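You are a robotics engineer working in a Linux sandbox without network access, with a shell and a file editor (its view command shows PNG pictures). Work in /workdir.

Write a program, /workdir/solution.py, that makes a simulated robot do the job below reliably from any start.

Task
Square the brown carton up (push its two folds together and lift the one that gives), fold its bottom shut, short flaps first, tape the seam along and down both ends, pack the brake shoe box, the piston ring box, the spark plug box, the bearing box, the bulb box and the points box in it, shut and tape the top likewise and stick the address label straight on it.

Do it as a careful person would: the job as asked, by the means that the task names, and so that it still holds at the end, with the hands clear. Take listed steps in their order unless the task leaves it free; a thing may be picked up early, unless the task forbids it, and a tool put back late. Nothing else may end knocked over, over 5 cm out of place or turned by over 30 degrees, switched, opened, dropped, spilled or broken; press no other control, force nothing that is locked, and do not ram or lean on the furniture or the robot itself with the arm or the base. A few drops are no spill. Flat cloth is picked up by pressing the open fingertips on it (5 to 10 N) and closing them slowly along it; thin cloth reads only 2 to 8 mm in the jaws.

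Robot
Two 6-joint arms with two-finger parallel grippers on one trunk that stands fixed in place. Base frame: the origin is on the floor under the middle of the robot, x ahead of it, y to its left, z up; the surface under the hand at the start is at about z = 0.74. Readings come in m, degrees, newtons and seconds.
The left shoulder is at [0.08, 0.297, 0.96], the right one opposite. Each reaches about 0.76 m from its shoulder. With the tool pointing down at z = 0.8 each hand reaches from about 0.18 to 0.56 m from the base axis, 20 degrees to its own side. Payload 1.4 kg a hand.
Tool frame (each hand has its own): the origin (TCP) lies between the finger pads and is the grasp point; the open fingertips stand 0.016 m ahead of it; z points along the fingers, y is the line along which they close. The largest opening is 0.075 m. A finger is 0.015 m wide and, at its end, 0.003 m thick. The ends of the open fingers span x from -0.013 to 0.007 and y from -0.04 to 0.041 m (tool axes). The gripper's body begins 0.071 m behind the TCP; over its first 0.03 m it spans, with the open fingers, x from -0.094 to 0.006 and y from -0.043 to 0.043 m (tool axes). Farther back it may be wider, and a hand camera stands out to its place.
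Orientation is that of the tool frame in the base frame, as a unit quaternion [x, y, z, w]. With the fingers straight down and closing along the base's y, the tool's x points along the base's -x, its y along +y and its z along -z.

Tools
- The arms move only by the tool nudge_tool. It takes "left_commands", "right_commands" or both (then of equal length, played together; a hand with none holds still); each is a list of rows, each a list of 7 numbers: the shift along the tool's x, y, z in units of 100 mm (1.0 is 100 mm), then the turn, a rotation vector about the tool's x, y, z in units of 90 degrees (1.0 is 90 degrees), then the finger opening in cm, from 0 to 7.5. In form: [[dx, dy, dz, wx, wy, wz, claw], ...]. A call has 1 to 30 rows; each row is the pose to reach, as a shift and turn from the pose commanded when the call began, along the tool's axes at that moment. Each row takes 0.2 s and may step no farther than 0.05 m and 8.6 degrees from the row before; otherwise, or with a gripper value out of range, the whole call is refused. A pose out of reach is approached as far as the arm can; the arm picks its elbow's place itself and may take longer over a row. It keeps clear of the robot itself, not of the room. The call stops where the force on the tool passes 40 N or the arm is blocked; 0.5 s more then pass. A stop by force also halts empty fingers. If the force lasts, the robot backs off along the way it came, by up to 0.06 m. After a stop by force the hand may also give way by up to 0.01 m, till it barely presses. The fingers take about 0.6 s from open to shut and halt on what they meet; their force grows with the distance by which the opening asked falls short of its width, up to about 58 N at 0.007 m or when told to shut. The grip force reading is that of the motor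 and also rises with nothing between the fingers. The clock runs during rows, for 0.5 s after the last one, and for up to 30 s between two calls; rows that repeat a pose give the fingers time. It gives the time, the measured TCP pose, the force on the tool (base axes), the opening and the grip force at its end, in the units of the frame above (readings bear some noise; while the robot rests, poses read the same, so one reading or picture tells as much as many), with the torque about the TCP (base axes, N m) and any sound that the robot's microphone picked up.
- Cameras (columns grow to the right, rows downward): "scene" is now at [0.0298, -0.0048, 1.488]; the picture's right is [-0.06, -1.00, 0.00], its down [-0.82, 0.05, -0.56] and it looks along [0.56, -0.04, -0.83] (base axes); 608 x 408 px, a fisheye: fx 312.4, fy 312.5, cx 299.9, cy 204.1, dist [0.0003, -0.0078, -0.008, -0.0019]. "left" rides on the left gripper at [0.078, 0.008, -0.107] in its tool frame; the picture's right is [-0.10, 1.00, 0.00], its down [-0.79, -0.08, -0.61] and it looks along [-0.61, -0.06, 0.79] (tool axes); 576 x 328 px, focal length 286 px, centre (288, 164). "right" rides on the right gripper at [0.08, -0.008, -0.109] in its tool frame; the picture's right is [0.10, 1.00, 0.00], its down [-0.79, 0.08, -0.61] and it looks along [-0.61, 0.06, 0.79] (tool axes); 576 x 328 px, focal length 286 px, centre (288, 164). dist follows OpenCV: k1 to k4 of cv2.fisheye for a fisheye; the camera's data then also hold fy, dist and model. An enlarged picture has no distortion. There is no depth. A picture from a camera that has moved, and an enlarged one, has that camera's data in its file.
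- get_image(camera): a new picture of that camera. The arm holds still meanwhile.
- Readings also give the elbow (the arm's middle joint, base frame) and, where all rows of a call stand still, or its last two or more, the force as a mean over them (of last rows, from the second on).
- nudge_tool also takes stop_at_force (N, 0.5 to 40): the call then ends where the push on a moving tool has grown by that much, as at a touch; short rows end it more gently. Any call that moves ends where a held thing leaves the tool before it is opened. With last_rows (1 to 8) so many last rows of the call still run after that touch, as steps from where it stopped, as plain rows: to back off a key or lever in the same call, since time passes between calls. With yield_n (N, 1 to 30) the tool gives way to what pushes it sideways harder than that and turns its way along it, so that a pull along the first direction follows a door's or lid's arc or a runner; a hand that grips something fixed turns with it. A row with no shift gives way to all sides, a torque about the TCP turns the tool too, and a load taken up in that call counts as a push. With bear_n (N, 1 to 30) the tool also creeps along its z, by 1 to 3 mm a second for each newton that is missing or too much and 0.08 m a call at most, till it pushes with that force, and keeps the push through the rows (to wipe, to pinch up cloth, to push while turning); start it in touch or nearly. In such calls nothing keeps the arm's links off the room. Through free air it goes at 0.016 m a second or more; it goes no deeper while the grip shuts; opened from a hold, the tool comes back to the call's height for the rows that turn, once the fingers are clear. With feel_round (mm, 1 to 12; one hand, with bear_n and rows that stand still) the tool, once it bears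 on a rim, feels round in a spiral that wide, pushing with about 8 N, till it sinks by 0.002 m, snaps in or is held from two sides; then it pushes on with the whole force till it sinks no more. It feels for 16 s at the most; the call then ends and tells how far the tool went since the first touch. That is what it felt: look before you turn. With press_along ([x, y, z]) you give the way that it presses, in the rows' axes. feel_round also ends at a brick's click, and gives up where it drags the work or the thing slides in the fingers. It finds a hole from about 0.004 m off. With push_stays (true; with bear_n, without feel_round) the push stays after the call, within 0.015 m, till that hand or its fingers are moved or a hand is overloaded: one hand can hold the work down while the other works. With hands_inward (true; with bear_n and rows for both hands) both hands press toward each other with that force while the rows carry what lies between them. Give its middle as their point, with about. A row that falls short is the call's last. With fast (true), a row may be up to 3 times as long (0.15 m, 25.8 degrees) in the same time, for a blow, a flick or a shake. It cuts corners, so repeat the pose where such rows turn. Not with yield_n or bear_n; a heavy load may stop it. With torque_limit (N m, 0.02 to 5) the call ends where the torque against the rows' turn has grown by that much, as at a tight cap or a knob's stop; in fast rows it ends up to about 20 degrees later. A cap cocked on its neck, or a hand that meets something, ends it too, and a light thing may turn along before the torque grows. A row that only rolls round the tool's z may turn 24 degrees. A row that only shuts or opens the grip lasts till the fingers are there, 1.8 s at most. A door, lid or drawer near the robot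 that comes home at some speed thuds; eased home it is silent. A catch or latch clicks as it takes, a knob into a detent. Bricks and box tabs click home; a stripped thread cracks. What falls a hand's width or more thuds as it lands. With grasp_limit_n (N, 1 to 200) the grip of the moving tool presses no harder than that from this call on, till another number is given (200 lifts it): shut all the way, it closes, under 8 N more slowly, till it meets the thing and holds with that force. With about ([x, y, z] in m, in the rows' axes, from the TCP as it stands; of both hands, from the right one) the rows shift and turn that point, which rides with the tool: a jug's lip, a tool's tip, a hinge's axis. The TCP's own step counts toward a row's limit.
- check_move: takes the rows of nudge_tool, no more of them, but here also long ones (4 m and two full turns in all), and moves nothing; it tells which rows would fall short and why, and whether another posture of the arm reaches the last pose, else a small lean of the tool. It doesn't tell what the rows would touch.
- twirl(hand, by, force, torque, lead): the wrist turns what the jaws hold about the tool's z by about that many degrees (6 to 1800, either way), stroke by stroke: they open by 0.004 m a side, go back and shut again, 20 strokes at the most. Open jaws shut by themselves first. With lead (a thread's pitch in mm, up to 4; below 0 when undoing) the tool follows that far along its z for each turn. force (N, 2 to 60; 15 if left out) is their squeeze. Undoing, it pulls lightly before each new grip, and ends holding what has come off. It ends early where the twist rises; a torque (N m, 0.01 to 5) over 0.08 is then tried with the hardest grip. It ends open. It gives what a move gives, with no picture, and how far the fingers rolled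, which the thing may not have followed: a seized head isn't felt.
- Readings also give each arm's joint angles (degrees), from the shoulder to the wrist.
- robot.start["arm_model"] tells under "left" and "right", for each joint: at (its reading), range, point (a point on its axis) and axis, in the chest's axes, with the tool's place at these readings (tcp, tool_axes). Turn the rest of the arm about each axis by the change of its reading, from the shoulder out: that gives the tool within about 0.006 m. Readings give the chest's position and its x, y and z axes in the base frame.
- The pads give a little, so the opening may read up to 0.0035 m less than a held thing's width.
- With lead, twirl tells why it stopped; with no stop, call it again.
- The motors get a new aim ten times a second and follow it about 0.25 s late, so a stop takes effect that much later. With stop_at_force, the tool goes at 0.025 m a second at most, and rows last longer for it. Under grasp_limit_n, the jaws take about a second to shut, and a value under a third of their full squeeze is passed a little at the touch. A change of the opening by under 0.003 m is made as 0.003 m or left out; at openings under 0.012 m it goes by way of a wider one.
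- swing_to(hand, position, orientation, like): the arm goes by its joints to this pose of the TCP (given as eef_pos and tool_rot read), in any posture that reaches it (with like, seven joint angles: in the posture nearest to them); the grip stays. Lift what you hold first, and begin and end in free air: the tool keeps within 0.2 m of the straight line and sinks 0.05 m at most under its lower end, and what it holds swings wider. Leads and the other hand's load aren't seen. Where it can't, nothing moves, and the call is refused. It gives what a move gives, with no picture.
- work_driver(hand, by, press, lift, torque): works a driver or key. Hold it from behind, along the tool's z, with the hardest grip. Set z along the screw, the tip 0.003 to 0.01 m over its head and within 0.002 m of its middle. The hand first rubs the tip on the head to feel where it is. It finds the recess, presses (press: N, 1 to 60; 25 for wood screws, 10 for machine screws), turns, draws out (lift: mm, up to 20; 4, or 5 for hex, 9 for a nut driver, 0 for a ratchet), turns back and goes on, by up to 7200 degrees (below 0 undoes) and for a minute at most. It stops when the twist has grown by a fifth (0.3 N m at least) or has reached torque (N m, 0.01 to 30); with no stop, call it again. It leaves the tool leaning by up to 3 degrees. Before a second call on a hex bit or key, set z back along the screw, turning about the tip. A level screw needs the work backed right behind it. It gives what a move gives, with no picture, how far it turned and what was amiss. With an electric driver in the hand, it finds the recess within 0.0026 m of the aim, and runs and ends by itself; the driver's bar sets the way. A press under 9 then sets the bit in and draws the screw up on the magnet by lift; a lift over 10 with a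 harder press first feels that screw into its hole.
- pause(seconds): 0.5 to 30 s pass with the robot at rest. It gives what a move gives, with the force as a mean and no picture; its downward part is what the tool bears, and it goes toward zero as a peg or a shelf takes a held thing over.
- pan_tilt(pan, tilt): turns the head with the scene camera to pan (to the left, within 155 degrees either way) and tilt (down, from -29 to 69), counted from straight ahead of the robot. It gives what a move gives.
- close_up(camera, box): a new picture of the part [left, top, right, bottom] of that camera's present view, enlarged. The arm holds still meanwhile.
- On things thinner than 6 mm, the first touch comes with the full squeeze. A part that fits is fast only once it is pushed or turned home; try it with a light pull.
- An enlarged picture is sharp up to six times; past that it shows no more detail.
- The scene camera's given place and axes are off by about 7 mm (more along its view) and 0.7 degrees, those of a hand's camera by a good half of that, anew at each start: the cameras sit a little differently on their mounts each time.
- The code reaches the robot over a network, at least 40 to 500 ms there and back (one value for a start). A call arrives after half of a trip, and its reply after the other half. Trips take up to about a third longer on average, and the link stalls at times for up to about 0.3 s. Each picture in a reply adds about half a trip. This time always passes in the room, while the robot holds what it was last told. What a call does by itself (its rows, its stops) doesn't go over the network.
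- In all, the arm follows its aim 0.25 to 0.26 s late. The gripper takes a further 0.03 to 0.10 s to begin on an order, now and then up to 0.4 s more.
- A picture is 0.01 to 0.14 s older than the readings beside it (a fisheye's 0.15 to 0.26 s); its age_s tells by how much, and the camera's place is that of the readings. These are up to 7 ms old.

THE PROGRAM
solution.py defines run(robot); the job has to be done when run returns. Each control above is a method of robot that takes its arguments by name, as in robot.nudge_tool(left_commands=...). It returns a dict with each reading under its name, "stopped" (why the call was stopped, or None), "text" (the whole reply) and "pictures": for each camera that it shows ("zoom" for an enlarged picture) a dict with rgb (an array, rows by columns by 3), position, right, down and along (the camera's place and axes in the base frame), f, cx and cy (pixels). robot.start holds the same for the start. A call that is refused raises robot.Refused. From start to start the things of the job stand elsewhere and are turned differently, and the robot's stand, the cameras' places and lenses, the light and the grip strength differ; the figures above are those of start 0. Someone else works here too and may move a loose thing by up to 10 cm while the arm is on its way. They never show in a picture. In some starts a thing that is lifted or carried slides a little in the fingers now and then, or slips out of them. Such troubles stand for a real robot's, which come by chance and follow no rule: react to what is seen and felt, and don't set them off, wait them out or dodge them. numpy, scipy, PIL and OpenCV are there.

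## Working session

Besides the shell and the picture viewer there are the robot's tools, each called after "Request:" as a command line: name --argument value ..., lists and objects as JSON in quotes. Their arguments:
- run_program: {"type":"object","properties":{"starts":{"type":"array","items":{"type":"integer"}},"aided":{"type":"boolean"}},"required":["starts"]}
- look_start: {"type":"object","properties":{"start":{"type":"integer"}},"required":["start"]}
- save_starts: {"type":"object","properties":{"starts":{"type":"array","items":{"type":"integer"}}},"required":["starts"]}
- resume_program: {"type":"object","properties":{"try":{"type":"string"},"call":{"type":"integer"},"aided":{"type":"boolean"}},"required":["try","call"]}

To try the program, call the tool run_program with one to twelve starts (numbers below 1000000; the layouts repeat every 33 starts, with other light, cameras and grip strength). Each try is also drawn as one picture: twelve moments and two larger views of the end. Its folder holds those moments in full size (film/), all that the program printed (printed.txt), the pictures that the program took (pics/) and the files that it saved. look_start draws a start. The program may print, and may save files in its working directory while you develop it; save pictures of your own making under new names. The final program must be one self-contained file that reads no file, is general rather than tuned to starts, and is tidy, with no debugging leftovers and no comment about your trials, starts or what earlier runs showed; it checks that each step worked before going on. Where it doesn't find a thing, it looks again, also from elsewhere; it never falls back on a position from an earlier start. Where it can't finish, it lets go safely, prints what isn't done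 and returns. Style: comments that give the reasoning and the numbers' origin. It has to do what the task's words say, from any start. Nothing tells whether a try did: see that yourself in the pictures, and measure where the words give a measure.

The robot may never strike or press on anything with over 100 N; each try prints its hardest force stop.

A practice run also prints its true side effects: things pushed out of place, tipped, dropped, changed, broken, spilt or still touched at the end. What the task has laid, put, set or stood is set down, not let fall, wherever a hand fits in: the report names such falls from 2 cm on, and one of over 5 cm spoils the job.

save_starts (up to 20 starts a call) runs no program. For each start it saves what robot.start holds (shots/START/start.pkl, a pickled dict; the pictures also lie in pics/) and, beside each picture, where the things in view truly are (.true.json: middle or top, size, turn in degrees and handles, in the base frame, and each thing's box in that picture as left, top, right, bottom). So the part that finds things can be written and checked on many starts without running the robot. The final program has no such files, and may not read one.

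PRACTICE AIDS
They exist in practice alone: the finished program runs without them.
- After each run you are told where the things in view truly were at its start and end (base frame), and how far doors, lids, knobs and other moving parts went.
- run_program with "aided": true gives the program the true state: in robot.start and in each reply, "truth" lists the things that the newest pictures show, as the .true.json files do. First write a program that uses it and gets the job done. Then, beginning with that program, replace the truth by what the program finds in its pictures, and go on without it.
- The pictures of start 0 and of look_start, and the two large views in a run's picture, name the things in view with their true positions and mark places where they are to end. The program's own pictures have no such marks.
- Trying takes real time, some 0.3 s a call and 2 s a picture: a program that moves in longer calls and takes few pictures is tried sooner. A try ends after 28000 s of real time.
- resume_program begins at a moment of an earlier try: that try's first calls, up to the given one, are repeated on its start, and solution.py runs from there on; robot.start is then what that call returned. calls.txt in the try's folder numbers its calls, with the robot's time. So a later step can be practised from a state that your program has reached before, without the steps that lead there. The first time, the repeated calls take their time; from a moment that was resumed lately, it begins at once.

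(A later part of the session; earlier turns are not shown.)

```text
truly, at the end (base frame, m): brown carton middle [0.389, 0.093, 0.792], turned 32.0 degrees; piston ring box middle [0.449, 0.005, 0.814], turned -145.0 degrees; address label middle [0.439, 0.003, 0.845], turned -57.0 degrees; red tape gun middle [0.394, -0.375, 0.769], turned 13.0 degrees; steel plate middle [0.493, 0.54, 0.753], turned -60.0 degrees; plate rest middle [0.418, 0.54, 0.746], turned -90.0 degrees; brown carton back top flap middle [0.456, -0.002, 0.843], turned to 90.2 degrees (shut 90.0, open 0.0); steel plate middle [0.343, 0.54, 0.753], turned -80.0 degrees; label feeder middle [0.497, -0.538, 0.777], turned -98.0 degrees; carton leaflet middle [0.745, -0.152, 0.873], turned -85.0 degrees; brown carton left top flap middle [0.37, -0.009, 0.839], turned to 90.8 degrees (shut 90.0, open 0.0)
truly, parts that move: brown carton left wall turns from 90 (shut) to 0 (open) degrees: 2 at the start, 2 to 135 on the way, 87.5 at the end; brown carton front bottom flap turns from 90 (shut) to 0 (open) degrees: 0 at the start, -0.6 to 90.4 on the way, 90 at the end; brown carton left bottom flap turns from 90 (shut) to 0 (open) degrees: 0 at the start, 0 to 155.8 on the way, 89.7 at the end; brown carton back wall turns from 90 (shut) to 0 (open) degrees: 178 at the start, 45 to 178 on the way, 92.5 at the end; brown carton back bottom flap turns from 90 (shut) to 0 (open) degrees: 0 at the start, -1.6 to 90.4 on the way, 90 at the end; brown carton left top flap turns from 90 (shut) to 0 (open) degrees: 0 at the start, 0 to 152.4 on the way, 90.8 at the end; brown carton front top flap turns from 90 (shut) to 0 (open) degrees: 0 at the start, -0.6 to 90.3 on the way, 90.2 at the end; brown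 carton back top flap turns from 90 (shut) to 0 (open) degrees: 0 at the start, 0 to 90.4 on the way, 90.2 at the end
Done.
calls 969 t 1870.3 real 1748

start 159: the program ran to its end; ended at 1601 s after 960 calls; force stops 0; side effects: none; picture: runs/143_start159/film.png
truly, at the start (base frame, m): brown carton middle [0.429, 0.047, 0.742], turned -84.0 degrees; brake shoe box middle [0.586, 0.507, 0.758], turned 12.0 degrees; brown carton inside top [0.385, 0.043, 0.818], turned -84.0 degrees; piston ring box middle [0.655, 0.37, 0.749], turned 35.0 degrees; spark plug box middle [0.456, 0.236, 0.753], turned 29.0 degrees; bearing box middle [0.592, 0.225, 0.751], turned 157.0 degrees; bulb box middle [0.436, 0.357, 0.759], turned 164.0 degrees; points box middle [0.547, 0.344, 0.752], turned 100.0 degrees; address label middle [0.69, -0.434, 0.815], turned -97.0 degrees; brown carton back bottom flap middle [0.357, -0.111, 0.751], turned to 0.0 degrees (shut 90.0, open 0.0); brown carton front bottom flap middle [0.341, 0.038, 0.742], turned to 0.0 degrees (shut 90.0, open 0.0); brown carton left bottom flap middle [0.341, 0.073, 0.748], turned to 0.0 degrees (shut 90.0, open 0.0); brown carton back wall middle [0.445, -0.102, 0.751], turned to 178.0 degrees (shut 90.0, open 0.0); brown carton left wall middle [0.426, 0.082, 0.748], turned to 2.0 degrees (shut 90.0, open 0.0); brown carton back top flap middle [0.533, -0.093, 0.751], turned to 0.0 degrees (shut 90.0, open 0.0); brown carton front top flap middle [0.518, 0.056, 0.742], turned to 0.0 degrees (shut 90.0, open 0.0)
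truly, at the end (base frame, m): brown carton middle [0.387, 0.092, 0.792], turned 33.0 degrees; piston ring box middle [0.452, 0.003, 0.814], turned 125.0 degrees; address label middle [0.44, 0.005, 0.845], turned -59.0 degrees; red tape gun middle [0.487, -0.29, 0.769], turned -2.0 degrees; brown carton back top flap middle [0.454, -0.002, 0.843], turned to 90.2 degrees (shut 90.0, open 0.0); brown carton left top flap middle [0.368, -0.01, 0.839], turned to 90.1 degrees (shut 90.0, open 0.0); brown carton back wall middle [0.475, -0.034, 0.792], turned to 92.2 degrees (shut 90.0, open 0.0); label feeder middle [0.716, -0.437, 0.777], turned -97.0 degrees
truly, parts that move: brown carton back bottom flap turns from 90 (shut) to 0 (open) degrees: 0 at the start, -3.4 to 90.3 on the way, 90 at the end; brown carton front bottom flap turns from 90 (shut) to 0 (open) degrees: 0 at the start, -0.8 to 90.4 on the way, 90 at the end; brown carton left bottom flap turns from 90 (shut) to 0 (open) degrees: 0 at the start, 0 to 154.8 on the way, 89.7 at the end; brown carton back wall turns from 90 (shut) to 0 (open) degrees: 178 at the start, 45 to 178 on the way, 92.2 at the end; brown carton left wall turns from 90 (shut) to 0 (open) degrees: 2 at the start, 2 to 135 on the way, 87.8 at the end; brown carton back top flap turns from 90 (shut) to 0 (open) degrees: 0 at the start, 0 to 90.3 on the way, 90.2 at the end; brown carton front top flap turns from 90 (shut) to 0 (open) degrees: 0 at the start, -0.5 to 90.3 on the way, 90.2 at the end; brown carton left top flap turns from 90 (shut) to 0 (open) degrees: 0 at the start, 0 to 152.4 on the way, 90.1 at the end
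stopped in row 4 (left hand): the held thing left the tool; the commanded pose is now the measured one; trying again
Done.
calls 960 t 1600.5 real 1544

start 160: the program ran to its end; ended at 1994 s after 923 calls; force stops 0; side effects: spark plug box was let fall 2 cm into its place; picture: runs/143_start160/film.png
truly, at the start (base frame, m): brown carton middle [0.388, -0.069, 0.742], turned -58.0 degrees; brake shoe box middle [0.411, 0.155, 0.758], turned 147.0 degrees; brown carton inside top [0.35, -0.092, 0.818], turned -58.0 degrees; piston ring box middle [0.543, 0.128, 0.749], turned -164.0 degrees; spark plug box middle [0.494, 0.344, 0.753], turned -150.0 degrees; bearing box middle [0.643, -0.146, 0.751], turned 111.0 degrees; bulb box middle [0.374, 0.317, 0.759], turned -48.0 degrees; points box middle [0.302, 0.179, 0.752], turned 54.0 degrees; address label middle [0.563, -0.545, 0.815], turned -77.0 degrees; brown carton left bottom flap middle [0.297, -0.084, 0.748], turned to 0.0 degrees (shut 90.0, open 0.0); brown carton front bottom flap middle [0.312, -0.116, 0.742], turned to 0.0 degrees (shut 90.0, open 0.0); brown carton left wall middle [0.369, -0.039, 0.748], turned to 2.0 degrees (shut 90.0, open 0.0); brown carton back bottom flap middle [0.391, -0.243, 0.751], turned to 0.0 degrees (shut 90.0, open 0.0); brown carton left top flap middle [0.442, 0.006, 0.748], turned to 0.0 degrees (shut 90.0, open 0.0); brown carton back wall middle [0.467, -0.196, 0.751], turned to 178.0 degrees (shut 90.0, open 0.0); brown carton front top flap middle [0.463, -0.022, 0.742], turned to 0.0 degrees (shut 90.0, open 0.0)
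truly, at the end (base frame, m): brown carton middle [0.51, 0.013, 0.792], turned -104.0 degrees; piston ring box middle [0.403, 0.032, 0.814], turned 168.0 degrees; address label middle [0.455, 0.015, 0.846], turned -16.0 degrees; red tape gun middle [0.489, -0.392, 0.769], turned 5.0 degrees; brown carton right top flap middle [0.415, -0.042, 0.839], turned to 90.0 degrees (shut 90.0, open 0.0); steel plate middle [0.543, 0.54, 0.753], turned -60.0 degrees; plate rest middle [0.468, 0.54, 0.746], turned -90.0 degrees; steel plate middle [0.393, 0.54, 0.753], turned -80.0 degrees; brown carton front top flap middle [0.473, 0.022, 0.843], turned to 90.3 degrees (shut 90.0, open 0.0); brown carton left wall middle [0.462, 0.137, 0.792], turned to 87.7 degrees (shut 90.0, open 0.0); label feeder middle [0.588, -0.539, 0.777], turned -77.0 degrees
truly, parts that move: brown carton left bottom flap turns from 90 (shut) to 0 (open) degrees: 0 at the start, 0 to 153.9 on the way, 89.7 at the end; brown carton front bottom flap turns from 90 (shut) to 0 (open) degrees: 0 at the start, -1.5 to 90.4 on the way, 90 at the end; brown carton left wall turns from 90 (shut) to 0 (open) degrees: 2 at the start, 2 to 135 on the way, 87.7 at the end; brown carton back bottom flap turns from 90 (shut) to 0 (open) degrees: 0 at the start, -1.5 to 90.4 on the way, 90 at the end; brown carton left top flap turns from 90 (shut) to 0 (open) degrees: 0 at the start, 0 to 152.4 on the way, 90.9 at the end; brown carton back wall turns from 90 (shut) to 0 (open) degrees: 178 at the start, 45 to 178 on the way, 92.3 at the end; brown carton front top flap turns from 90 (shut) to 0 (open) degrees: 0 at the start, -0.6 to 90.4 on the way, 90.3 at the end; brown carton back top flap turns from 90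 (shut) to 0 (open) degrees: 0 at the start, 0 to 90.4 on the way, 90.2 at the end
Done.
calls 923 t 1993.0 real 1858

start 161: the program ran to its end; ended at 2188 s after 1128 calls; force stops 0; side effects: none; picture: runs/143_start161/film.png
truly, at the start (base frame, m): brown carton middle [0.407, -0.025, 0.742], turned -91.0 degrees; brake shoe box middle [0.46, 0.313, 0.758], turned -173.0 degrees; brown carton inside top [0.362, -0.025, 0.818], turned -91.0 degrees; piston ring box middle [0.302, 0.195, 0.749], turned 46.0 degrees; spark plug box middle [0.564, 0.112, 0.753], turned 167.0 degrees; bearing box middle [0.406, 0.21, 0.751], turned -102.0 degrees; bulb box middle [0.275, 0.331, 0.759], turned 54.0 degrees; points box middle [0.611, 0.214, 0.752], turned -56.0 degrees; address label middle [0.604, -0.497, 0.815], turned -74.0 degrees; brown carton front bottom flap middle [0.318, -0.024, 0.742], turned to 0.0 degrees (shut 90.0, open 0.0); brown carton left bottom flap middle [0.322, 0.011, 0.748], turned to 0.0 degrees (shut 90.0, open 0.0); brown carton back bottom flap middle [0.317, -0.174, 0.751], turned to 0.0 degrees (shut 90.0, open 0.0); brown carton left wall middle [0.407, 0.01, 0.748], turned to 2.0 degrees (shut 90.0, open 0.0); brown carton back wall middle [0.406, -0.175, 0.751], turned to 178.0 degrees (shut 90.0, open 0.0); brown carton left top flap middle [0.492, 0.009, 0.748], turned to 0.0 degrees (shut 90.0, open 0.0); brown carton front top flap middle [0.496, -0.026, 0.742], turned to 0.0 degrees (shut 90.0, open 0.0)
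truly, at the end (base frame, m): piston ring box middle [0.411, 0.027, 0.814], turned -5.0 degrees; address label middle [0.476, 0.022, 0.845], turned -7.0 degrees; red tape gun middle [0.389, -0.364, 0.769], turned -12.0 degrees; brown carton right top flap middle [0.431, -0.043, 0.839], turned to 90.0 degrees (shut 90.0, open 0.0); brown carton right wall middle [0.428, -0.081, 0.792], turned to 89.9 degrees (shut 90.0, open 0.0); brown carton left top flap middle [0.444, 0.103, 0.839], turned to 90.7 degrees (shut 90.0, open 0.0); label feeder middle [0.629, -0.49, 0.777], turned -74.0 degrees; steel plate middle [0.493, 0.59, 0.753], turned -60.0 degrees; brown carton front top flap middle [0.476, 0.027, 0.843], turned to 90.3 degrees (shut 90.0, open 0.0); plate rest middle [0.418, 0.59, 0.746], turned -90.0 degrees; steel plate middle [0.343, 0.59, 0.753], turned -80.0 degrees; brown carton back top flap middle [0.399, 0.033, 0.843], turned to 90.2 degrees (shut 90.0, open 0.0)
truly, parts that move: brown carton front bottom flap turns from 90 (shut) to 0 (open) degrees: 0 at the start, -0.6 to 90.4 on the way, 90 at the end; brown carton left bottom flap turns from 90 (shut) to 0 (open) degrees: 0 at the start, 0 to 154.5 on the way, 89.7 at the end; brown carton back bottom flap turns from 90 (shut) to 0 (open) degrees: 0 at the start, -0.8 to 90.4 on the way, 90 at the end; brown carton left wall turns from 90 (shut) to 0 (open) degrees: 2 at the start, 2 to 135 on the way, 89.9 at the end; brown carton back wall turns from 90 (shut) to 0 (open) degrees: 178 at the start, 45 to 178 on the way, 90.1 at the end; brown carton left top flap turns from 90 (shut) to 0 (open) degrees: 0 at the start, 0 to 152.4 on the way, 90.7 at the end; brown carton front top flap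 turns from 90 (shut) to 0 (open) degrees: 0 at the start, -0.5 to 90.4 on the way, 90.3 at the end; brown carton back top flap turns from 90 (shut) to 0 (open) degrees: 0 at the start, 0 to 90.4 on the way, 90.2 at the end
the tape has not been laid in one piece; trying again
the tape has not been laid in one piece; trying again
a long flap has not given way; trying again
Done.
calls 1128 t 2187.3 real 2125

start 162: the program ran to its end; ended at 1873 s after 956 calls; force stops 0; side effects: none; picture: runs/143_start162/film.png
truly, at the start (base frame, m): brown carton middle [0.392, -0.035, 0.742], turned -102.0 degrees; brake shoe box middle [0.356, 0.322, 0.758], turned 155.0 degrees; brown carton inside top [0.348, -0.026, 0.818], turned -102.0 degrees; piston ring box middle [0.642, 0.039, 0.749], turned -132.0 degrees; spark plug box middle [0.532, 0.39, 0.753], turned 157.0 degrees; bearing box middle [0.527, 0.29, 0.751], turned -106.0 degrees; bulb box middle [0.49, 0.152, 0.759], turned -166.0 degrees; points box middle [0.34, 0.217, 0.752], turned 173.0 degrees; address label middle [0.53, -0.482, 0.815], turned -90.0 degrees; brown carton back bottom flap middle [0.275, -0.164, 0.751], turned to 0.0 degrees (shut 90.0, open 0.0); brown carton back wall middle [0.362, -0.182, 0.751], turned to 178.0 degrees (shut 90.0, open 0.0); brown carton front bottom flap middle [0.305, -0.017, 0.742], turned to 0.0 degrees (shut 90.0, open 0.0); brown carton left bottom flap middle [0.316, 0.016, 0.748], turned to 0.0 degrees (shut 90.0, open 0.0); brown carton left wall middle [0.399, -0.001, 0.748], turned to 2.0 degrees (shut 90.0, open 0.0); brown carton back top flap middle [0.449, -0.2, 0.751], turned to 0.0 degrees (shut 90.0, open 0.0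); brown carton front top flap middle [0.479, -0.053, 0.742], turned to 0.0 degrees (shut 90.0, open 0.0)
truly, at the end (base frame, m): brown carton middle [0.383, 0.085, 0.792], turned 40.0 degrees; piston ring box middle [0.457, 0.004, 0.814], turned 43.0 degrees; address label middle [0.445, 0.002, 0.846], turned -52.0 degrees; red tape gun middle [0.489, -0.326, 0.769], turned 5.0 degrees; label feeder middle [0.556, -0.482, 0.777], turned -90.0 degrees; steel plate middle [0.543, 0.59, 0.753], turned -60.0 degrees; plate rest middle [0.468, 0.59, 0.746], turned -90.0 degrees; steel plate middle [0.393, 0.59, 0.753], turned -80.0 degrees; brown carton back top flap middle [0.463, 0.001, 0.843], turned to 90.2 degrees (shut 90.0, open 0.0); brown carton left top flap middle [0.378, -0.018, 0.839], turned to 90.9 degrees (shut 90.0, open 0.0)
truly, parts that move: brown carton back bottom flap turns from 90 (shut) to 0 (open) degrees: 0 at the start, -2.7 to 90.4 on the way, 90 at the end; brown carton back wall turns from 90 (shut) to 0 (open) degrees: 178 at the start, 45 to 178 on the way, 92.5 at the end; brown carton front bottom flap turns from 90 (shut) to 0 (open) degrees: 0 at the start, -3.2 to 90.4 on the way, 90 at the end; brown carton left bottom flap turns from 90 (shut) to 0 (open) degrees: 0 at the start, 0 to 152.9 on the way, 89.7 at the end; brown carton left wall turns from 90 (shut) to 0 (open) degrees: 2 at the start, 2 to 135 on the way, 87.5 at the end; brown carton back top flap turns from 90 (shut) to 0 (open) degrees: 0 at the start, -1.1 to 90.4 on the way, 90.2 at the end; brown carton front top flap turns from 90 (shut) to 0 (open) degrees: 0 at the start, -0.1 to 90.4 on the way, 90.2 at the end; brown carton left top flap turns from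 90 (shut) to 0 (open) degrees: 0 at the start, 0 to 152.5 on the way, 90.9 at the end
Done.
calls 956 t 1872.4 real 1776

start 163: the program ran to its end; ended at 2603 s after 1312 calls; force stops 0; side effects: points box was let fall 2 cm into its place; picture: runs/143_start163/film.png
truly, at the start (base frame, m): brown carton middle [0.47, 0.075, 0.742], turned -68.0 degrees; brake shoe box middle [0.456, 0.465, 0.758], turned 174.0 degrees; brown carton inside top [0.429, 0.059, 0.818], turned -68.0 degrees; piston ring box middle [0.679, 0.439, 0.749], turned -72.0 degrees; spark plug box middle [0.572, 0.343, 0.753], turned -93.0 degrees; bearing box middle [0.46, 0.35, 0.751], turned 117.0 degrees; bulb box middle [0.618, 0.222, 0.759], turned -19.0 degrees; points box middle [0.379, 0.253, 0.752], turned -58.0 degrees; address label middle [0.664, -0.404, 0.815], turned -82.0 degrees; brown carton front bottom flap middle [0.388, 0.042, 0.742], turned to 0.0 degrees (shut 90.0, open 0.0); brown carton left bottom flap middle [0.379, 0.077, 0.748], turned to 0.0 degrees (shut 90.0, open 0.0); brown carton back bottom flap middle [0.443, -0.097, 0.751], turned to 0.0 degrees (shut 90.0, open 0.0); brown carton right bottom flap middle [0.46, -0.128, 0.744], turned to -0.0 degrees (shut 90.0, open 0.0); brown carton left wall middle [0.458, 0.108, 0.748], turned to 2.0 degrees (shut 90.0, open 0.0); brown carton back wall middle [0.526, -0.064, 0.751], turned to 178.0 degrees (shut 90.0, open 0.0); brown carton left top flap middle [0.537, 0.139, 0.748], turned to 0.0 degrees (shut 90.0, open 0.0)
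truly, at the end (base frame, m): brown carton middle [0.547, -0.011, 0.793], turned -107.0 degrees; piston ring box middle [0.451, 0.017, 0.814], turned -110.0 degrees; address label middle [0.664, -0.404, 0.815], turned -82.0 degrees; brown carton right top flap middle [0.452, -0.058, 0.839], turned to 89.7 degrees (shut 90.0, open 0.0); red tape gun middle [0.371, -0.211, 0.769], turned -56.0 degrees; brown carton right wall middle [0.44, -0.095, 0.793], turned to 90.1 degrees (shut 90.0, open 0.0); brown carton front top flap middle [0.51, 0.0, 0.843], turned to 89.9 degrees (shut 90.0, open 0.0); label feeder middle [0.69, -0.4, 0.777], turned -82.0 degrees; brown carton left top flap middle [0.495, 0.082, 0.839], turned to 90.2 degrees (shut 90.0, open 0.0); brown carton back top flap middle [0.437, 0.024, 0.843], turned to 89.9 degrees (shut 90.0, open 0.0)
truly, parts that move: brown carton front bottom flap turns from 90 (shut) to 0 (open) degrees: 0 at the start, -1.8 to 90.3 on the way, 90 at the end; brown carton left bottom flap turns from 90 (shut) to 0 (open) degrees: 0 at the start, 0 to 152 on the way, 89.7 at the end; brown carton back bottom flap turns from 90 (shut) to 0 (open) degrees: 0 at the start, -1.2 to 90.3 on the way, 90 at the end; brown carton right bottom flap turns from 90 (shut) to 0 (open) degrees: -0 at the start, -0 to 152 on the way, 89.7 at the end; brown carton left wall turns from 90 (shut) to 0 (open) degrees: 2 at the start, 2 to 135 on the way, 90.1 at the end; brown carton back wall turns from 90 (shut) to 0 (open) degrees: 178 at the start, 45 to 178 on the way, 89.9 at the end; brown carton left top flap turns from 90 (shut) to 0 (open) degrees: 0 at the start, 0 to 152.4 on the way, 90.2 at the end; brown carton front top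 flap turns from 90 (shut) to 0 (open) degrees: 0 at the start, -0.2 to 90.4 on the way, 89.9 at the end
a long flap has not given way; trying again
the carton does not go to its place; trying again
the carton does not go to its place; trying again
the carton does not go to its place; trying again
the carton does not go to its place; trying again
Stopped: the carton does not go to its place. Not done: sticking on the label, putting the tape gun back
calls 1312 t 2603.0 real 2363

start 164: the program ran to its end; ended at 1152 s after 752 calls; force stops 0; side effects: spark plug box was let fall 2 cm into its place; picture: runs/143_start164/film.png
truly, at the start (base frame, m): brown carton middle [0.426, -0.071, 0.742], turned -89.0 degrees; brake shoe box middle [0.606, 0.328, 0.758], turned -61.0 degrees; brown carton inside top [0.381, -0.072, 0.818], turned -89.0 degrees; piston ring box middle [0.658, -0.04, 0.749], turned 110.0 degrees; spark plug box middle [0.409, 0.154, 0.753], turned -25.0 degrees; bearing box middle [0.53, 0.17, 0.751], turned 140.0 degrees; bulb box middle [0.368, 0.288, 0.759], turned -136.0 degrees; points box middle [0.777, 0.188, 0.752], turned 78.0 degrees; address label middle [0.573, -0.546, 0.815], turned -84.0 degrees; brown carton front bottom flap middle [0.337, -0.072, 0.742], turned to 0.0 degrees (shut 90.0, open 0.0); brown carton back bottom flap middle [0.339, -0.222, 0.751], turned to 0.0 degrees (shut 90.0, open 0.0); brown carton left bottom flap middle [0.34, -0.037, 0.748], turned to 0.0 degrees (shut 90.0, open 0.0); brown carton back wall middle [0.428, -0.221, 0.751], turned to 178.0 degrees (shut 90.0, open 0.0); brown carton left wall middle [0.425, -0.036, 0.748], turned to 2.0 degrees (shut 90.0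, open 0.0); brown carton front top flap middle [0.514, -0.069, 0.742], turned to 0.0 degrees (shut 90.0, open 0.0); brown carton left top flap middle [0.51, -0.034, 0.748], turned to 0.0 degrees (shut 90.0, open 0.0)
truly, at the end (base frame, m): brown carton middle [0.463, 0.083, 0.792], turned -91.0 degrees; brake shoe box middle [0.378, 0.05, 0.765], turned 0.0 degrees; piston ring box middle [0.354, 0.435, 0.749], turned 144.0 degrees; spark plug box middle [0.37, 0.002, 0.76], turned -9.0 degrees; bearing box middle [0.467, 0.337, 0.751], turned -90.0 degrees; bulb box middle [0.365, 0.105, 0.765], turned 179.0 degrees; points box middle [0.781, 0.164, 0.752], turned 93.0 degrees; address label middle [0.573, -0.546, 0.815], turned -84.0 degrees; brown carton left top flap middle [0.388, 0.193, 0.877], turned to 0.0 degrees (shut 90.0, open 0.0); brown carton right top flap middle [0.385, -0.031, 0.877], turned to -0.0 degrees (shut 90.0, open 0.0); red tape gun middle [0.354, -0.272, 0.769], turned -67.0 degrees; steel plate middle [0.443, 0.54, 0.753], turned -80.0 degrees; brown carton front top flap middle [0.463, 0.083, 0.881], turned to 0.1 degrees (shut 90.0, open 0.0); brown carton left wall middle [0.388, 0.193, 0.792], turned to 87.4 degrees (shut 90.0, open 0.0); plate rest middle [0.518, 0.54, 0.746], turned -90.0 degrees; steel plate middle [0.593, 0.54, 0.753], turned -60.0 degrees
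truly, parts that move: brown carton front bottom flap turns from 90 (shut) to 0 (open) degrees: 0 at the start, -0.1 to 90.4 on the way, 90.2 at the end; brown carton back bottom flap turns from 90 (shut) to 0 (open) degrees: 0 at the start, -1.7 to 90.4 on the way, 90.1 at the end; brown carton left bottom flap turns from 90 (shut) to 0 (open) degrees: 0 at the start, 0 to 154.4 on the way, 89.9 at the end; brown carton back wall turns from 90 (shut) to 0 (open) degrees: 178 at the start, 45 to 178 on the way, 92.6 at the end; brown carton left wall turns from 90 (shut) to 0 (open) degrees: 2 at the start, 2 to 135 on the way, 87.4 at the end; brown carton front top flap turns from 90 (shut) to 0 (open) degrees: 0 at the start, -0.2 to 0.4 on the way, 0.1 at the end; brown carton left top flap turns from 90 (shut) to 0 (open) degrees: 0 at the start, 0 to 0 on the way, 0 at the end; brown carton back top flap turns from 90 (shut) to 0 (open) degrees: 0 at the start, 0 to 1.6 on the way, 0.2 at the end
the points box is not in the hand; trying again
the points box is out of reach; trying again
the points box is out of reach; trying again
the points box is out of reach; trying again
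the points box is out of reach; trying again
the points box is out of reach; trying again
the points box is out of reach; trying again
the points box is out of reach; trying again
the points box is out of reach; trying again
the points box is out of reach; trying again
the points box is out of reach; trying again
the points box is out of reach; trying again
the points box is out of reach; trying again
the points box is out of reach; trying again
the points box is out of reach; trying again
Stopped: the points box is out of reach. Not done: packing the boxes, folding the short top flaps, folding the long top flaps, taping the top, sticking on the label, putting the tape gun back
calls 752 t 1151.8 real 1127

start 165: the program ran to its end; ended at 1981 s after 968 calls; force stops 0; side effects: none; picture: runs/143_start165/film.png
truly, at the start (base frame, m): brown carton middle [0.344, 0.078, 0.742], turned -83.0 degrees; brake shoe box middle [0.569, 0.407, 0.758], turned 79.0 degrees; brown carton inside top [0.299, 0.073, 0.818], turned -83.0 degrees; piston ring box middle [0.601, 0.225, 0.749], turned -52.0 degrees; spark plug box middle [0.479, 0.257, 0.753], turned 71.0 degrees; bearing box middle [0.683, 0.36, 0.751], turned 177.0 degrees; bulb box middle [0.35, 0.361, 0.759], turned -169.0 degrees; points box middle [0.346, 0.254, 0.752], turned 110.0 degrees; address label middle [0.535, -0.438, 0.815], turned -96.0 degrees; brown carton back bottom flap middle [0.273, -0.081, 0.751], turned to 0.0 degrees (shut 90.0, open 0.0); brown carton back wall middle [0.361, -0.071, 0.751], turned to 178.0 degrees (shut 90.0, open 0.0); brown carton left wall middle [0.339, 0.113, 0.748], turned to 2.0 degrees (shut 90.0, open 0.0); brown carton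 left bottom flap middle [0.255, 0.103, 0.748], turned to 0.0 degrees (shut 90.0, open 0.0); brown carton front bottom flap middle [0.255, 0.068, 0.742], turned to 0.0 degrees (shut 90.0, open 0.0); brown carton left top flap middle [0.424, 0.123, 0.748], turned to 0.0 degrees (shut 90.0, open 0.0); brown carton back top flap middle [0.449, -0.06, 0.751], turned to 0.0 degrees (shut 90.0, open 0.0)
truly, at the end (base frame, m): brown carton middle [0.384, 0.088, 0.792], turned 35.0 degrees; piston ring box middle [0.451, 0.003, 0.814], turned 125.0 degrees; address label middle [0.442, 0.001, 0.845], turned -57.0 degrees; red tape gun middle [0.429, -0.282, 0.769], turned 3.0 degrees; label feeder middle [0.561, -0.441, 0.777], turned -97.0 degrees; brown carton back top flap middle [0.456, -0.003, 0.843], turned to 90.2 degrees (shut 90.0, open 0.0); brown carton left top flap middle [0.37, -0.014, 0.839], turned to 90.9 degrees (shut 90.0, open 0.0); brown carton back wall middle [0.477, -0.034, 0.792], turned to 92.5 degrees (shut 90.0, open 0.0)
truly, parts that move: brown carton back bottom flap turns from 90 (shut) to 0 (open) degrees: 0 at the start, -5 to 90.4 on the way, 90 at the end; brown carton back wall turns from 90 (shut) to 0 (open) degrees: 178 at the start, 45 to 178 on the way, 92.5 at the end; brown carton left wall turns from 90 (shut) to 0 (open) degrees: 2 at the start, 2 to 135 on the way, 87.5 at the end; brown carton left bottom flap turns from 90 (shut) to 0 (open) degrees: 0 at the start, 0 to 152.3 on the way, 89.7 at the end; brown carton front bottom flap turns from 90 (shut) to 0 (open) degrees: 0 at the start, -1.5 to 90.3 on the way, 90 at the end; brown carton left top flap turns from 90 (shut) to 0 (open) degrees: 0 at the start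, 0 to 152.4 on the way, 90.9 at the end; brown carton back top flap turns from 90 (shut) to 0 (open) degrees: 0 at the start, -0.8 to 90.4 on the way, 90.2 at the end; brown carton front top flap turns from 90 (shut) to 0 (open) degrees: 0 at the start, -0.5 to 90.4 on the way, 90.2 at the end
the piston ring box is not in the hand; trying again
Done.
calls 968 t 1980.0 real 1841

start 166: the program ran to its end; ended at 1918 s after 960 calls; force stops 0; side effects: none; picture: runs/143_start166/film.png
truly, at the start (base frame, m): brown carton middle [0.464, -0.03, 0.742], turned -92.0 degrees; brake shoe box middle [0.685, 0.282, 0.758], turned 124.0 degrees; brown carton inside top [0.419, -0.029, 0.818], turned -92.0 degrees; piston ring box middle [0.565, 0.125, 0.749], turned -173.0 degrees; spark plug box middle [0.354, 0.273, 0.753], turned -62.0 degrees; bearing box middle [0.577, 0.387, 0.751], turned -117.0 degrees; bulb box middle [0.522, 0.276, 0.759], turned 149.0 degrees; points box middle [0.453, 0.138, 0.752], turned -100.0 degrees; brown carton back bottom flap middle [0.37, -0.177, 0.751], turned to 0.0 degrees (shut 90.0, open 0.0); brown carton front bottom flap middle [0.375, -0.028, 0.742], turned to 0.0 degrees (shut 90.0, open 0.0); brown carton left bottom flap middle [0.38, 0.007, 0.748], turned to 0.0 degrees (shut 90.0, open 0.0); brown carton back wall middle [0.459, -0.18, 0.751], turned to 178.0 degrees (shut 90.0, open 0.0); brown carton left wall middle [0.465, 0.005, 0.748], turned to 2.0 degrees (shut 90.0, open 0.0); brown carton back top flap middle [0.547, -0.183, 0.751], turned to 0.0 degrees (shut 90.0, open 0.0); brown carton front top flap middle [0.552, -0.033, 0.742], turned to 0.0 degrees (shut 90.0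, open 0.0); brown carton left top flap middle [0.55, 0.002, 0.748], turned to 0.0 degrees (shut 90.0, open 0.0)
truly, at the end (base frame, m): brown carton middle [0.388, 0.09, 0.792], turned 33.0 degrees; piston ring box middle [0.451, 0.003, 0.814], turned -54.0 degrees; address label middle [0.442, 0.004, 0.845], turned -58.0 degrees; red tape gun middle [0.483, -0.374, 0.769], turned 8.0 degrees; steel plate middle [0.443, 0.54, 0.753], turned -80.0 degrees; plate rest middle [0.518, 0.54, 0.746], turned -90.0 degrees; brown carton back top flap middle [0.456, -0.003, 0.843], turned to 90.2 degrees (shut 90.0, open 0.0); steel plate middle [0.593, 0.54, 0.753], turned -60.0 degrees; brown carton left top flap middle [0.37, -0.011, 0.838], turned to 91.0 degrees (shut 90.0, open 0.0); brown carton back wall middle [0.477, -0.035, 0.792], turned to 92.5 degrees (shut 90.0, open 0.0)
truly, parts that move: brown carton back bottom flap turns from 90 (shut) to 0 (open) degrees: 0 at the start, -1.6 to 90.4 on the way, 90 at the end; brown carton front bottom flap turns from 90 (shut) to 0 (open) degrees: 0 at the start, -0.8 to 90.4 on the way, 90 at the end; brown carton left bottom flap turns from 90 (shut) to 0 (open) degrees: 0 at the start, 0 to 156.2 on the way, 89.7 at the end; brown carton back wall turns from 90 (shut) to 0 (open) degrees: 178 at the start, 45 to 178 on the way, 92.5 at the end; brown carton left wall turns from 90 (shut) to 0 (open) degrees: 2 at the start, 2 to 135 on the way, 87.5 at the end; brown carton back top flap turns from 90 (shut) to 0 (open) degrees: 0 at the start, 0 to 90.3 on the way, 90.2 at the end; brown carton front top flap turns from 90 (shut) to 0 (open) degrees: 0 at the start, -0.7 to 90.3 on the way, 90.2 at the end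; brown carton left top flap turns from 90 (shut) to 0 (open) degrees: 0 at the start, 0 to 152.4 on the way, 91 at the end
the piston ring box has moved; trying again
Done.
calls 960 t 1917.2 real 1772
```

```bash
cd /workdir; ls runs | tail -15; grep -a "=====\|PRINT\|heard\|OFFSET" runs/143_start163/log.txt | tail -30 | cut -c1-220
```

```text
140_start155
141_start147
142_start147
143_start147
143_start156
143_start157
143_start158
143_start159
143_start160
143_start161
143_start162
143_start163
143_start164
143_start165
143_start166
757 1343.2 ===== 11 folding the long top flaps real 1226
787 1413.2 ===== 12 taping the top real 1282
831 1498.8    !  heard: rip
834 1502.1    !  heard: rip
835 1503.0    !  heard: rip
841 1511.1    !  heard: rip
843 1514.1    !  heard: rip
844 1515.6    !  heard: rip
845 1517.1    !  heard: rip
846 1518.6    !  heard: rip
851 1532.3    !  heard: rip
852 1534.6    !  heard: rip
853 1536.9    !  heard: rip
854 1539.2    !  heard: rip
855 1541.6    !  heard: rip
858 1544.3    !  heard: rip
865 1552.6    !  heard: rip
866 1554.9    !  heard: rip
868 1557.3    !  heard: rip
875 1566.5    !  heard: snap
892 1599.9 ===== 13 sticking on the label real 1502
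970 1785.8 PRINT the carton does not go to its place; trying again
974 1790.5 ===== 13 sticking on the label real 1664
1056 1990.2 PRINT the carton does not go to its place; trying again
1060 1994.9 ===== 13 sticking on the label real 1848
1142 2198.8 PRINT the carton does not go to its place; trying again
1146 2203.6 ===== 13 sticking on the label real 2033
1223 2397.6 PRINT the carton does not go to its place; trying again
1227 2402.3 ===== 13 sticking on the label real 2200
1308 2598.3 PRINT Stopped: the carton does not go to its place. Not done: sticking on the label, putting the tape gun back
```

```bash
cd /workdir; sed -n 150,300p src/h_carton.py; cat src/j_label.py
```

```text
def square(bench):
    bench.see_carton()
    for height, force in ((0.0105, 13), (0.012, 15), (0.009, 15), (0.011, 18), (0.013, 18)):
        for _ in range(3):
            if bench.carton.rise < 14 and shifted(bench.carton, squaring_place(bench), 0.015, 6):
                drag_flat(bench, squaring_place(bench))
        if bench.carton.rise < 84:
            lift_fold(bench, height, force)
    if bench.carton.rise < 84:
        raise Trouble("the carton is not square")


def pinches(bench, arm, start, end, wall, aside):
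    """How easily, and with what tool axes, a hand can push on a wall all along the way."""
    towards, tilt, roll = grid(range(-60, 61, 15), range(35, 80, 10), range(-180, 180, 20))
    ease = np.full(len(tilt), np.inf)
    for t, gap in ((0, 0.007), (0.5, 0.007), (1, 0.007), (0, 0.03), (1, 0.03)):
        carton = between(start, end, t)
        point, normal = on_wall(carton, wall, aside)
        # The hand turns by half as much as the carton.
        ahead = bearing(-normal) + (0.5 - t) * (end.yaw - start.yaw) / 2
        axes = tilted(ahead + towards, tilt, roll)
        things = bench.things(bench.carton) + carton.blocks()
        alive = ease > 0
        ease[alive] = np.minimum(ease[alive], bench.ease(arm, point + gap * normal, axes[alive],
                                                         things, 0))
        if t == 0:
            first = axes
    # Fingers that point at the wall hold by their tips; their backs are slippery.
    merit = np.minimum(ease, 1.2) + 0.7 * cos(towards) * sin(tilt) - 0.0005 * abs(roll)
    return ease[merit.argmax()], first[merit.argmax()]


def on_wall(carton, wall, aside=0.0):
    """Where fingertips touch a wall, so far anticlockwise of its middle, and its outer normal."""
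    normal = carton.axes @ SIDES[wall]
    height = TABLE + SHORT if isinstance(carton, Tube) else carton.top - 0.035
    point = carton.centre + normal * ((LONG if wall % 2 else SHORT) + 0.005) + height * Z
    return point + aside * np.cross(Z, normal), normal


def plan_stroke(bench, target, aside):
    """The next part of the way to a place that both hands can follow: where the carton gets to,
    and for each side the wall to push on and the tool axes to begin with."""
    start = bench.carton
    strokes = int(abs(target.yaw - start.yaw) / 40) + 1
    walls = (LEFT_SIDE, RIGHT_SIDE) if isinstance(start, Tube) else range(4)
    if abs(target.yaw - start.yaw) < 5:  # a heavy carton is better pushed than dragged by friction
        way = target.centre - start.centre
        walls = sorted(walls, key=lambda wall: -abs(on_wall(start, wall)[1] @ way))
    best, plan = 0.3, None
    for share, wall in product(np.array([1, 0.6, 0.3]) / strokes, walls):
        if on_wall(start, wall)[1][1] > 0 and best < 0.9:
            end, sides = between(start, target, share), {1: wall, -1: (wall + 2) % 4}
            found = {arm.side: pinches(bench, arm, start, end, sides[arm.side], aside)
                     for arm in bench.arms}
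            if (ease := min(found[1][0], found[-1][0])) > best:
                best, plan = ease, (end, {side: (sides[side], found[side][1]) for side in sides})
    if not plan:
        raise Trouble("the carton stands where the hands can't take it")
    return plan


def slide_stroke(bench, target):
    """Move the carton towards a place, pinched between the fingertips of both hands."""
    rig, start = bench.rig, bench.carton
    # Packed, it takes 0.25 N m to turn, more than the fingertips' friction gives. So they then
    # push 5 cm off the walls' middles, as a couple.
    packed = 1 - len(bench.boxes()) / len(BOXES)
    couple = packed > 0.5 and abs(target.yaw - start.yaw) > 5
    aside = 0.05 * couple * np.sign(target.yaw - start.yaw)
    force = 2 if couple else 5 + 3 * packed
    end, hands = plan_stroke(bench, target, aside)

    def goal(side, t, gap, force=0):
        wall, axes = hands[side]
        point, normal = on_wall(between(start, end, t), wall, aside)
        return Goal(point + gap * normal, rot(Z, t * (end.yaw - start.yaw) / 2) @ axes, 0,
                    -force * normal)

    bench.approach({arm: goal(arm.side, 0, 0.025) for arm in bench.arms})
    rig.move(both(bench, goal, [(0, 0)] + [(t, 0, force) for t in np.linspace(0, 1, 5)]),
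             step=0.008, turn=2, hold=1)
    for arm in bench.arms:  # make up for the lag in the ways in which the carton gives
        normal = on_wall(end, hands[arm.side][0])[1]
        arm.correct([np.cross(Z, normal), Z] + [normal] * int(couple), gain=0.6)
    rig.move(both(bench, goal, [(1, 0, force)] * 3 + [(1, 0), (1, 0.03)]), step=0.012)
    bench.carton = end
    bench.rest()


def carry_by_flaps(bench, target):
    """Move the open carton by its two short flaps. The jaws set its shape as well as its place."""
    rig, start = bench.rig, bench.carton

    def pose(side, tilt, t, above, jaws=None):
        carton = between(start, target, t)
        axes = rot(Z, carton.yaw + (1 - t) * start.skew) @ rot(Y, -tilt) @ DOWN
        return Goal(carton.at(0, side * LONG, FLAP - 0.027 + above), axes, jaws)

    def ease(arm, tilt):
        poses = [pose(arm.side, tilt, *stage) for stage in product((0, 0.5, 1), (0, 0.06))]
        return min(20, *(slack(arm.inverse(p.tip, p.axes)) for p in poses)) - 0.1 * abs(tilt)

    tilts = {arm.side: max(range(-20, 60, 5), key=lambda tilt: ease(arm, tilt))
             for arm in bench.arms}

    def goal(side, *stage):
        return pose(side, tilts[side], *stage)

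    bench.approach({arm: goal(arm.side, 0, 0.06, 0.06) for arm in bench.arms})
    rig.move(both(bench, goal, [(0, 0)]), step=0.012)
    rig.settle(*bench.arms, within=0.002)
    rig.grip(bench.arms, 30)
    rig.move(both(bench, goal, [(t, 0.012) for t in np.linspace(0, 1, 5)]),
             step=0.008, turn=2, hold=1)
    rig.settle(*bench.arms, within=0.003)
    rig.move(both(bench, goal, [(1, -0.004)]), step=0.005, hold=1)
    rig.release(bench.arms, 0.04)
    rig.move(both(bench, goal, [(1, 0.06)]), step=0.015)
    bench.carton = replace(target, skew=0)
    bench.rest()


def slide(bench, target):
    """Bring the carton to a place. Until a flap is folded in, only the friction in its creases
    keeps it square, and any push shears it; folding the flaps puts right up to 9 degrees."""
    for within in np.linspace(0.014, 0.028, 8):
        carton = bench.see_carton()
        limp = isinstance(carton, Carton) and carton.inverted and carton.flaps[1::2].max() < 40
        if not (shifted(carton, target, max(within, 0.016), 5) or limp and abs(carton.skew) > 6):
            return
        turn = wrap(target.yaw - carton.yaw, 180)
        (carry_by_flaps if limp else slide_stroke)(bench, replace(target, yaw=carton.yaw + turn))
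    raise Trouble("the carton does not go to its place")


def middle(carton):
    """The point halfway between the middles of the two short walls."""
    if isinstance(carton, Tube):
        return carton.at(0, -SHORT * cos(carton.rise), TABLE + SHORT + CARD / 2)
    return carton.at(0, 0, -WALL / 2)


def check_turned(bench, result):
    start, bench.carton = bench.carton, result
    bench.rest()
    if type(bench.see_carton(result, start)) is not type(result):
        raise Trouble("the carton has not turned over")

# ------------------------------------------------------------------------------------------ label

LABEL_INSET = 0.04  # from the label's middle to the fingertips, on its free end
LABEL_BEARING = 32  # over the carton, the right hand can hold its fingers nearly level this way


def label_spot(carton, along, above):
    """A point over the half of the top that is to bear the label, the one nearer the right arm."""
    return carton.at(-0.028, along, above)


def see_top(bench):
    """The shut carton. Its two ends are alike; take it with its y axis towards the robot."""
    carton = bench.see_carton()
    carton.yaw = 145 + wrap(carton.yaw - 145, 180)
    return carton


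def drawn_off(label):
    """How far the hand draws the label: up and back along it, but never much towards the wall."""
    return 0.12 * Z - 0.1 * heading(min(yaw_of(label), 10))


def label_grasp(bench, swing):
    """Find the label. The jaws go above and below the end that overhangs the feeder, the fingers
    dipping as little as may be and swung aside for reach: gives that grasp and its swing, which
    is kept near the given one."""
    eyes = bench.eyes
    label = bench.label = eyes.seek("the label", eyes.label, bench.label.centre, LABEL_HEIGHT)
    bench.feeder = feeder_of(label)
    inwards = label.axes[:, 0]
    tip = label.centre - LABEL_INSET * inwards
    swings, dips = grid(range(-65, 11, 5), (30, 34, 38))
    axes = label.axes @ rot(Y, dips) @ rot(Z, swings) @ frame(X, Z)
    ease = np.min([bench.ease(bench.right, tip + by, axes, bench.things(bench.feeder), 0.03)
                   for by in (0, -0.035 * inwards, drawn_off(label))], 0)
    if ease.max() < 0:
        raise Trouble("the hand can't get at the label")
    merit = np.interp(ease, (0, 0.2, 2), (-0.5, 0.2, 2), left=-np.inf)
    best = np.argmax(merit - 0.02 * abs(swings - swing) - 0.05 * dips)
    return Goal(tip, axes[best], 0.022), swings[best]


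def take_label(bench):
    """Turn the carton to suit the grasp, pinch the label and draw it off its feeder."""
    rig, arm, eyes = bench.rig, bench.right, bench.eyes
    _, swing = label_grasp(bench, 0)
    slide(bench, replace(bench.carton, centre=np.maximum(bench.spot, 0.43 * X),
                         yaw=90 + LABEL_BEARING - swing))
    grasp, label = label_grasp(bench, swing)[0], bench.label
    inwards = label.axes[:, 0]
    bench.go({arm: grasp.moved(0.06 * Z - 0.035 * inwards, jaws=0.03)})
    rig.move({arm: grasp.moved(-0.035 * inwards, jaws=0.03)}, step=0.015)
    rig.settle(arm)
    for back in (0, 0.005, 0.01):
        for _ in range(2):
            rig.move({arm: grasp.moved(-back * inwards)}, step=0.008, hold=1)
            arm.correct()
        with suppress(Trouble):  # the call is stopped if the jaws slip off the feeder's lip
            rig.grip([arm], 20)
            if arm.opening < 0.003:  # or else they have the lip as well
                break
        rig.release([arm], grasp.jaws)
    else:
        rig.move({arm: grasp.moved(-0.035 * inwards)}, step=0.008)
        raise Trouble("the label can't be taken without its feeder")
    arm.load = Load(LABEL, Block(0.03 * Z, grasp.axes.T @ label.axes, vec(0.055, 0.04, 0.03)))
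    rig.move({arm: arm.aim.moved(drawn_off(label))}, step=0.008)
    bench.rest(arm)
    if (seen := eyes.label(label.centre, LABEL_HEIGHT)) and not shifted(label, seen, 0.04, 20):
        arm.load = None
        raise Trouble("the label has stayed on its feeder")


def on_label(carton, along, above, force=0):
    return Goal(label_spot(carton, along, above), tilted(-45, 45, -60), 0, -force * Z)


def lay_label(bench):
    """Lay the label on the top, its long side along the seam; the left hand pins it there."""
    rig, left, right, carton = bench.rig, bench.left, bench.right, see_top(bench)
    axes = rot(Z, carton.yaw - 90) @ right.load.thing.axes.T

    def lay(along, above):
        return Goal(label_spot(carton, along, above), axes)

    bench.approach({right: lay(0.025, 0.095)})
    # The free end droops and touches first; the hand comes down along the arc of the paper.
    rig.move({right: [lay(0.025, 0.07), lay(0.035, 0.05), lay(0.045, 0.025), lay(0.05, 0.01)]},
             step=0.008, hold=1)
    right.load = None
    try:
        bench.go({left: on_label(carton, -0.035, 0.05)})
        rig.move({left: [on_label(carton, -0.035, 0.003, force) for force in (0, 5)]},
                 step=0.01, hold=2)
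    finally:
        bench.let_go(right, 0.01)
    rig.move({right: lay(0.085, 0.014)}, step=0.005)
    rig.move({right: lay(0.15, 0.05)}, step=0.012)
    bench.rest(right)
    rig.move({left: [on_label(carton, -0.035, above) for above in (0.003, 0.06)]}, step=0.01)
    bench.rest()


def stick_label(bench):
    """Take the label, lay it and press it on, going on from wherever an earlier go has left off."""
    rig, left, eyes = bench.rig, bench.left, bench.eyes
    if not bench.right.load and not eyes.label(bench.see_carton().centre, bench.carton.top + CARD):
        take_label(bench)
    if bench.right.load:
        lay_label(bench)
    carton = see_top(bench)
    label = eyes.seek("the label", eyes.label, carton.centre, carton.top + CARD)
    middle = (label.centre - carton.centre) @ carton.axes[:, 1]
    bench.approach({left: on_label(carton, middle, 0.05)})
    for along in middle + vec(0, 0.04, -0.04):  # spot by spot; wiping would drag the label along
        stages = ((0.02, 0), (0.003, 0), (0.003, 6))
        rig.move({left: [on_label(carton, along, *stage) for stage in stages]}, step=0.01, hold=2)
        rig.move({left: [on_label(carton, along, *stage) for stage in stages[1::-1]]}, step=0.01)
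    rig.move({left: left.aim.moved(0.04 * Z)})
    bench.rest()
    label = eyes.seek("the label", eyes.label, carton.centre, carton.top + CARD)
    if abs(wrap(yaw_of(label) - carton.yaw, 90)) > 8:
        print("The label is not straight.")
```

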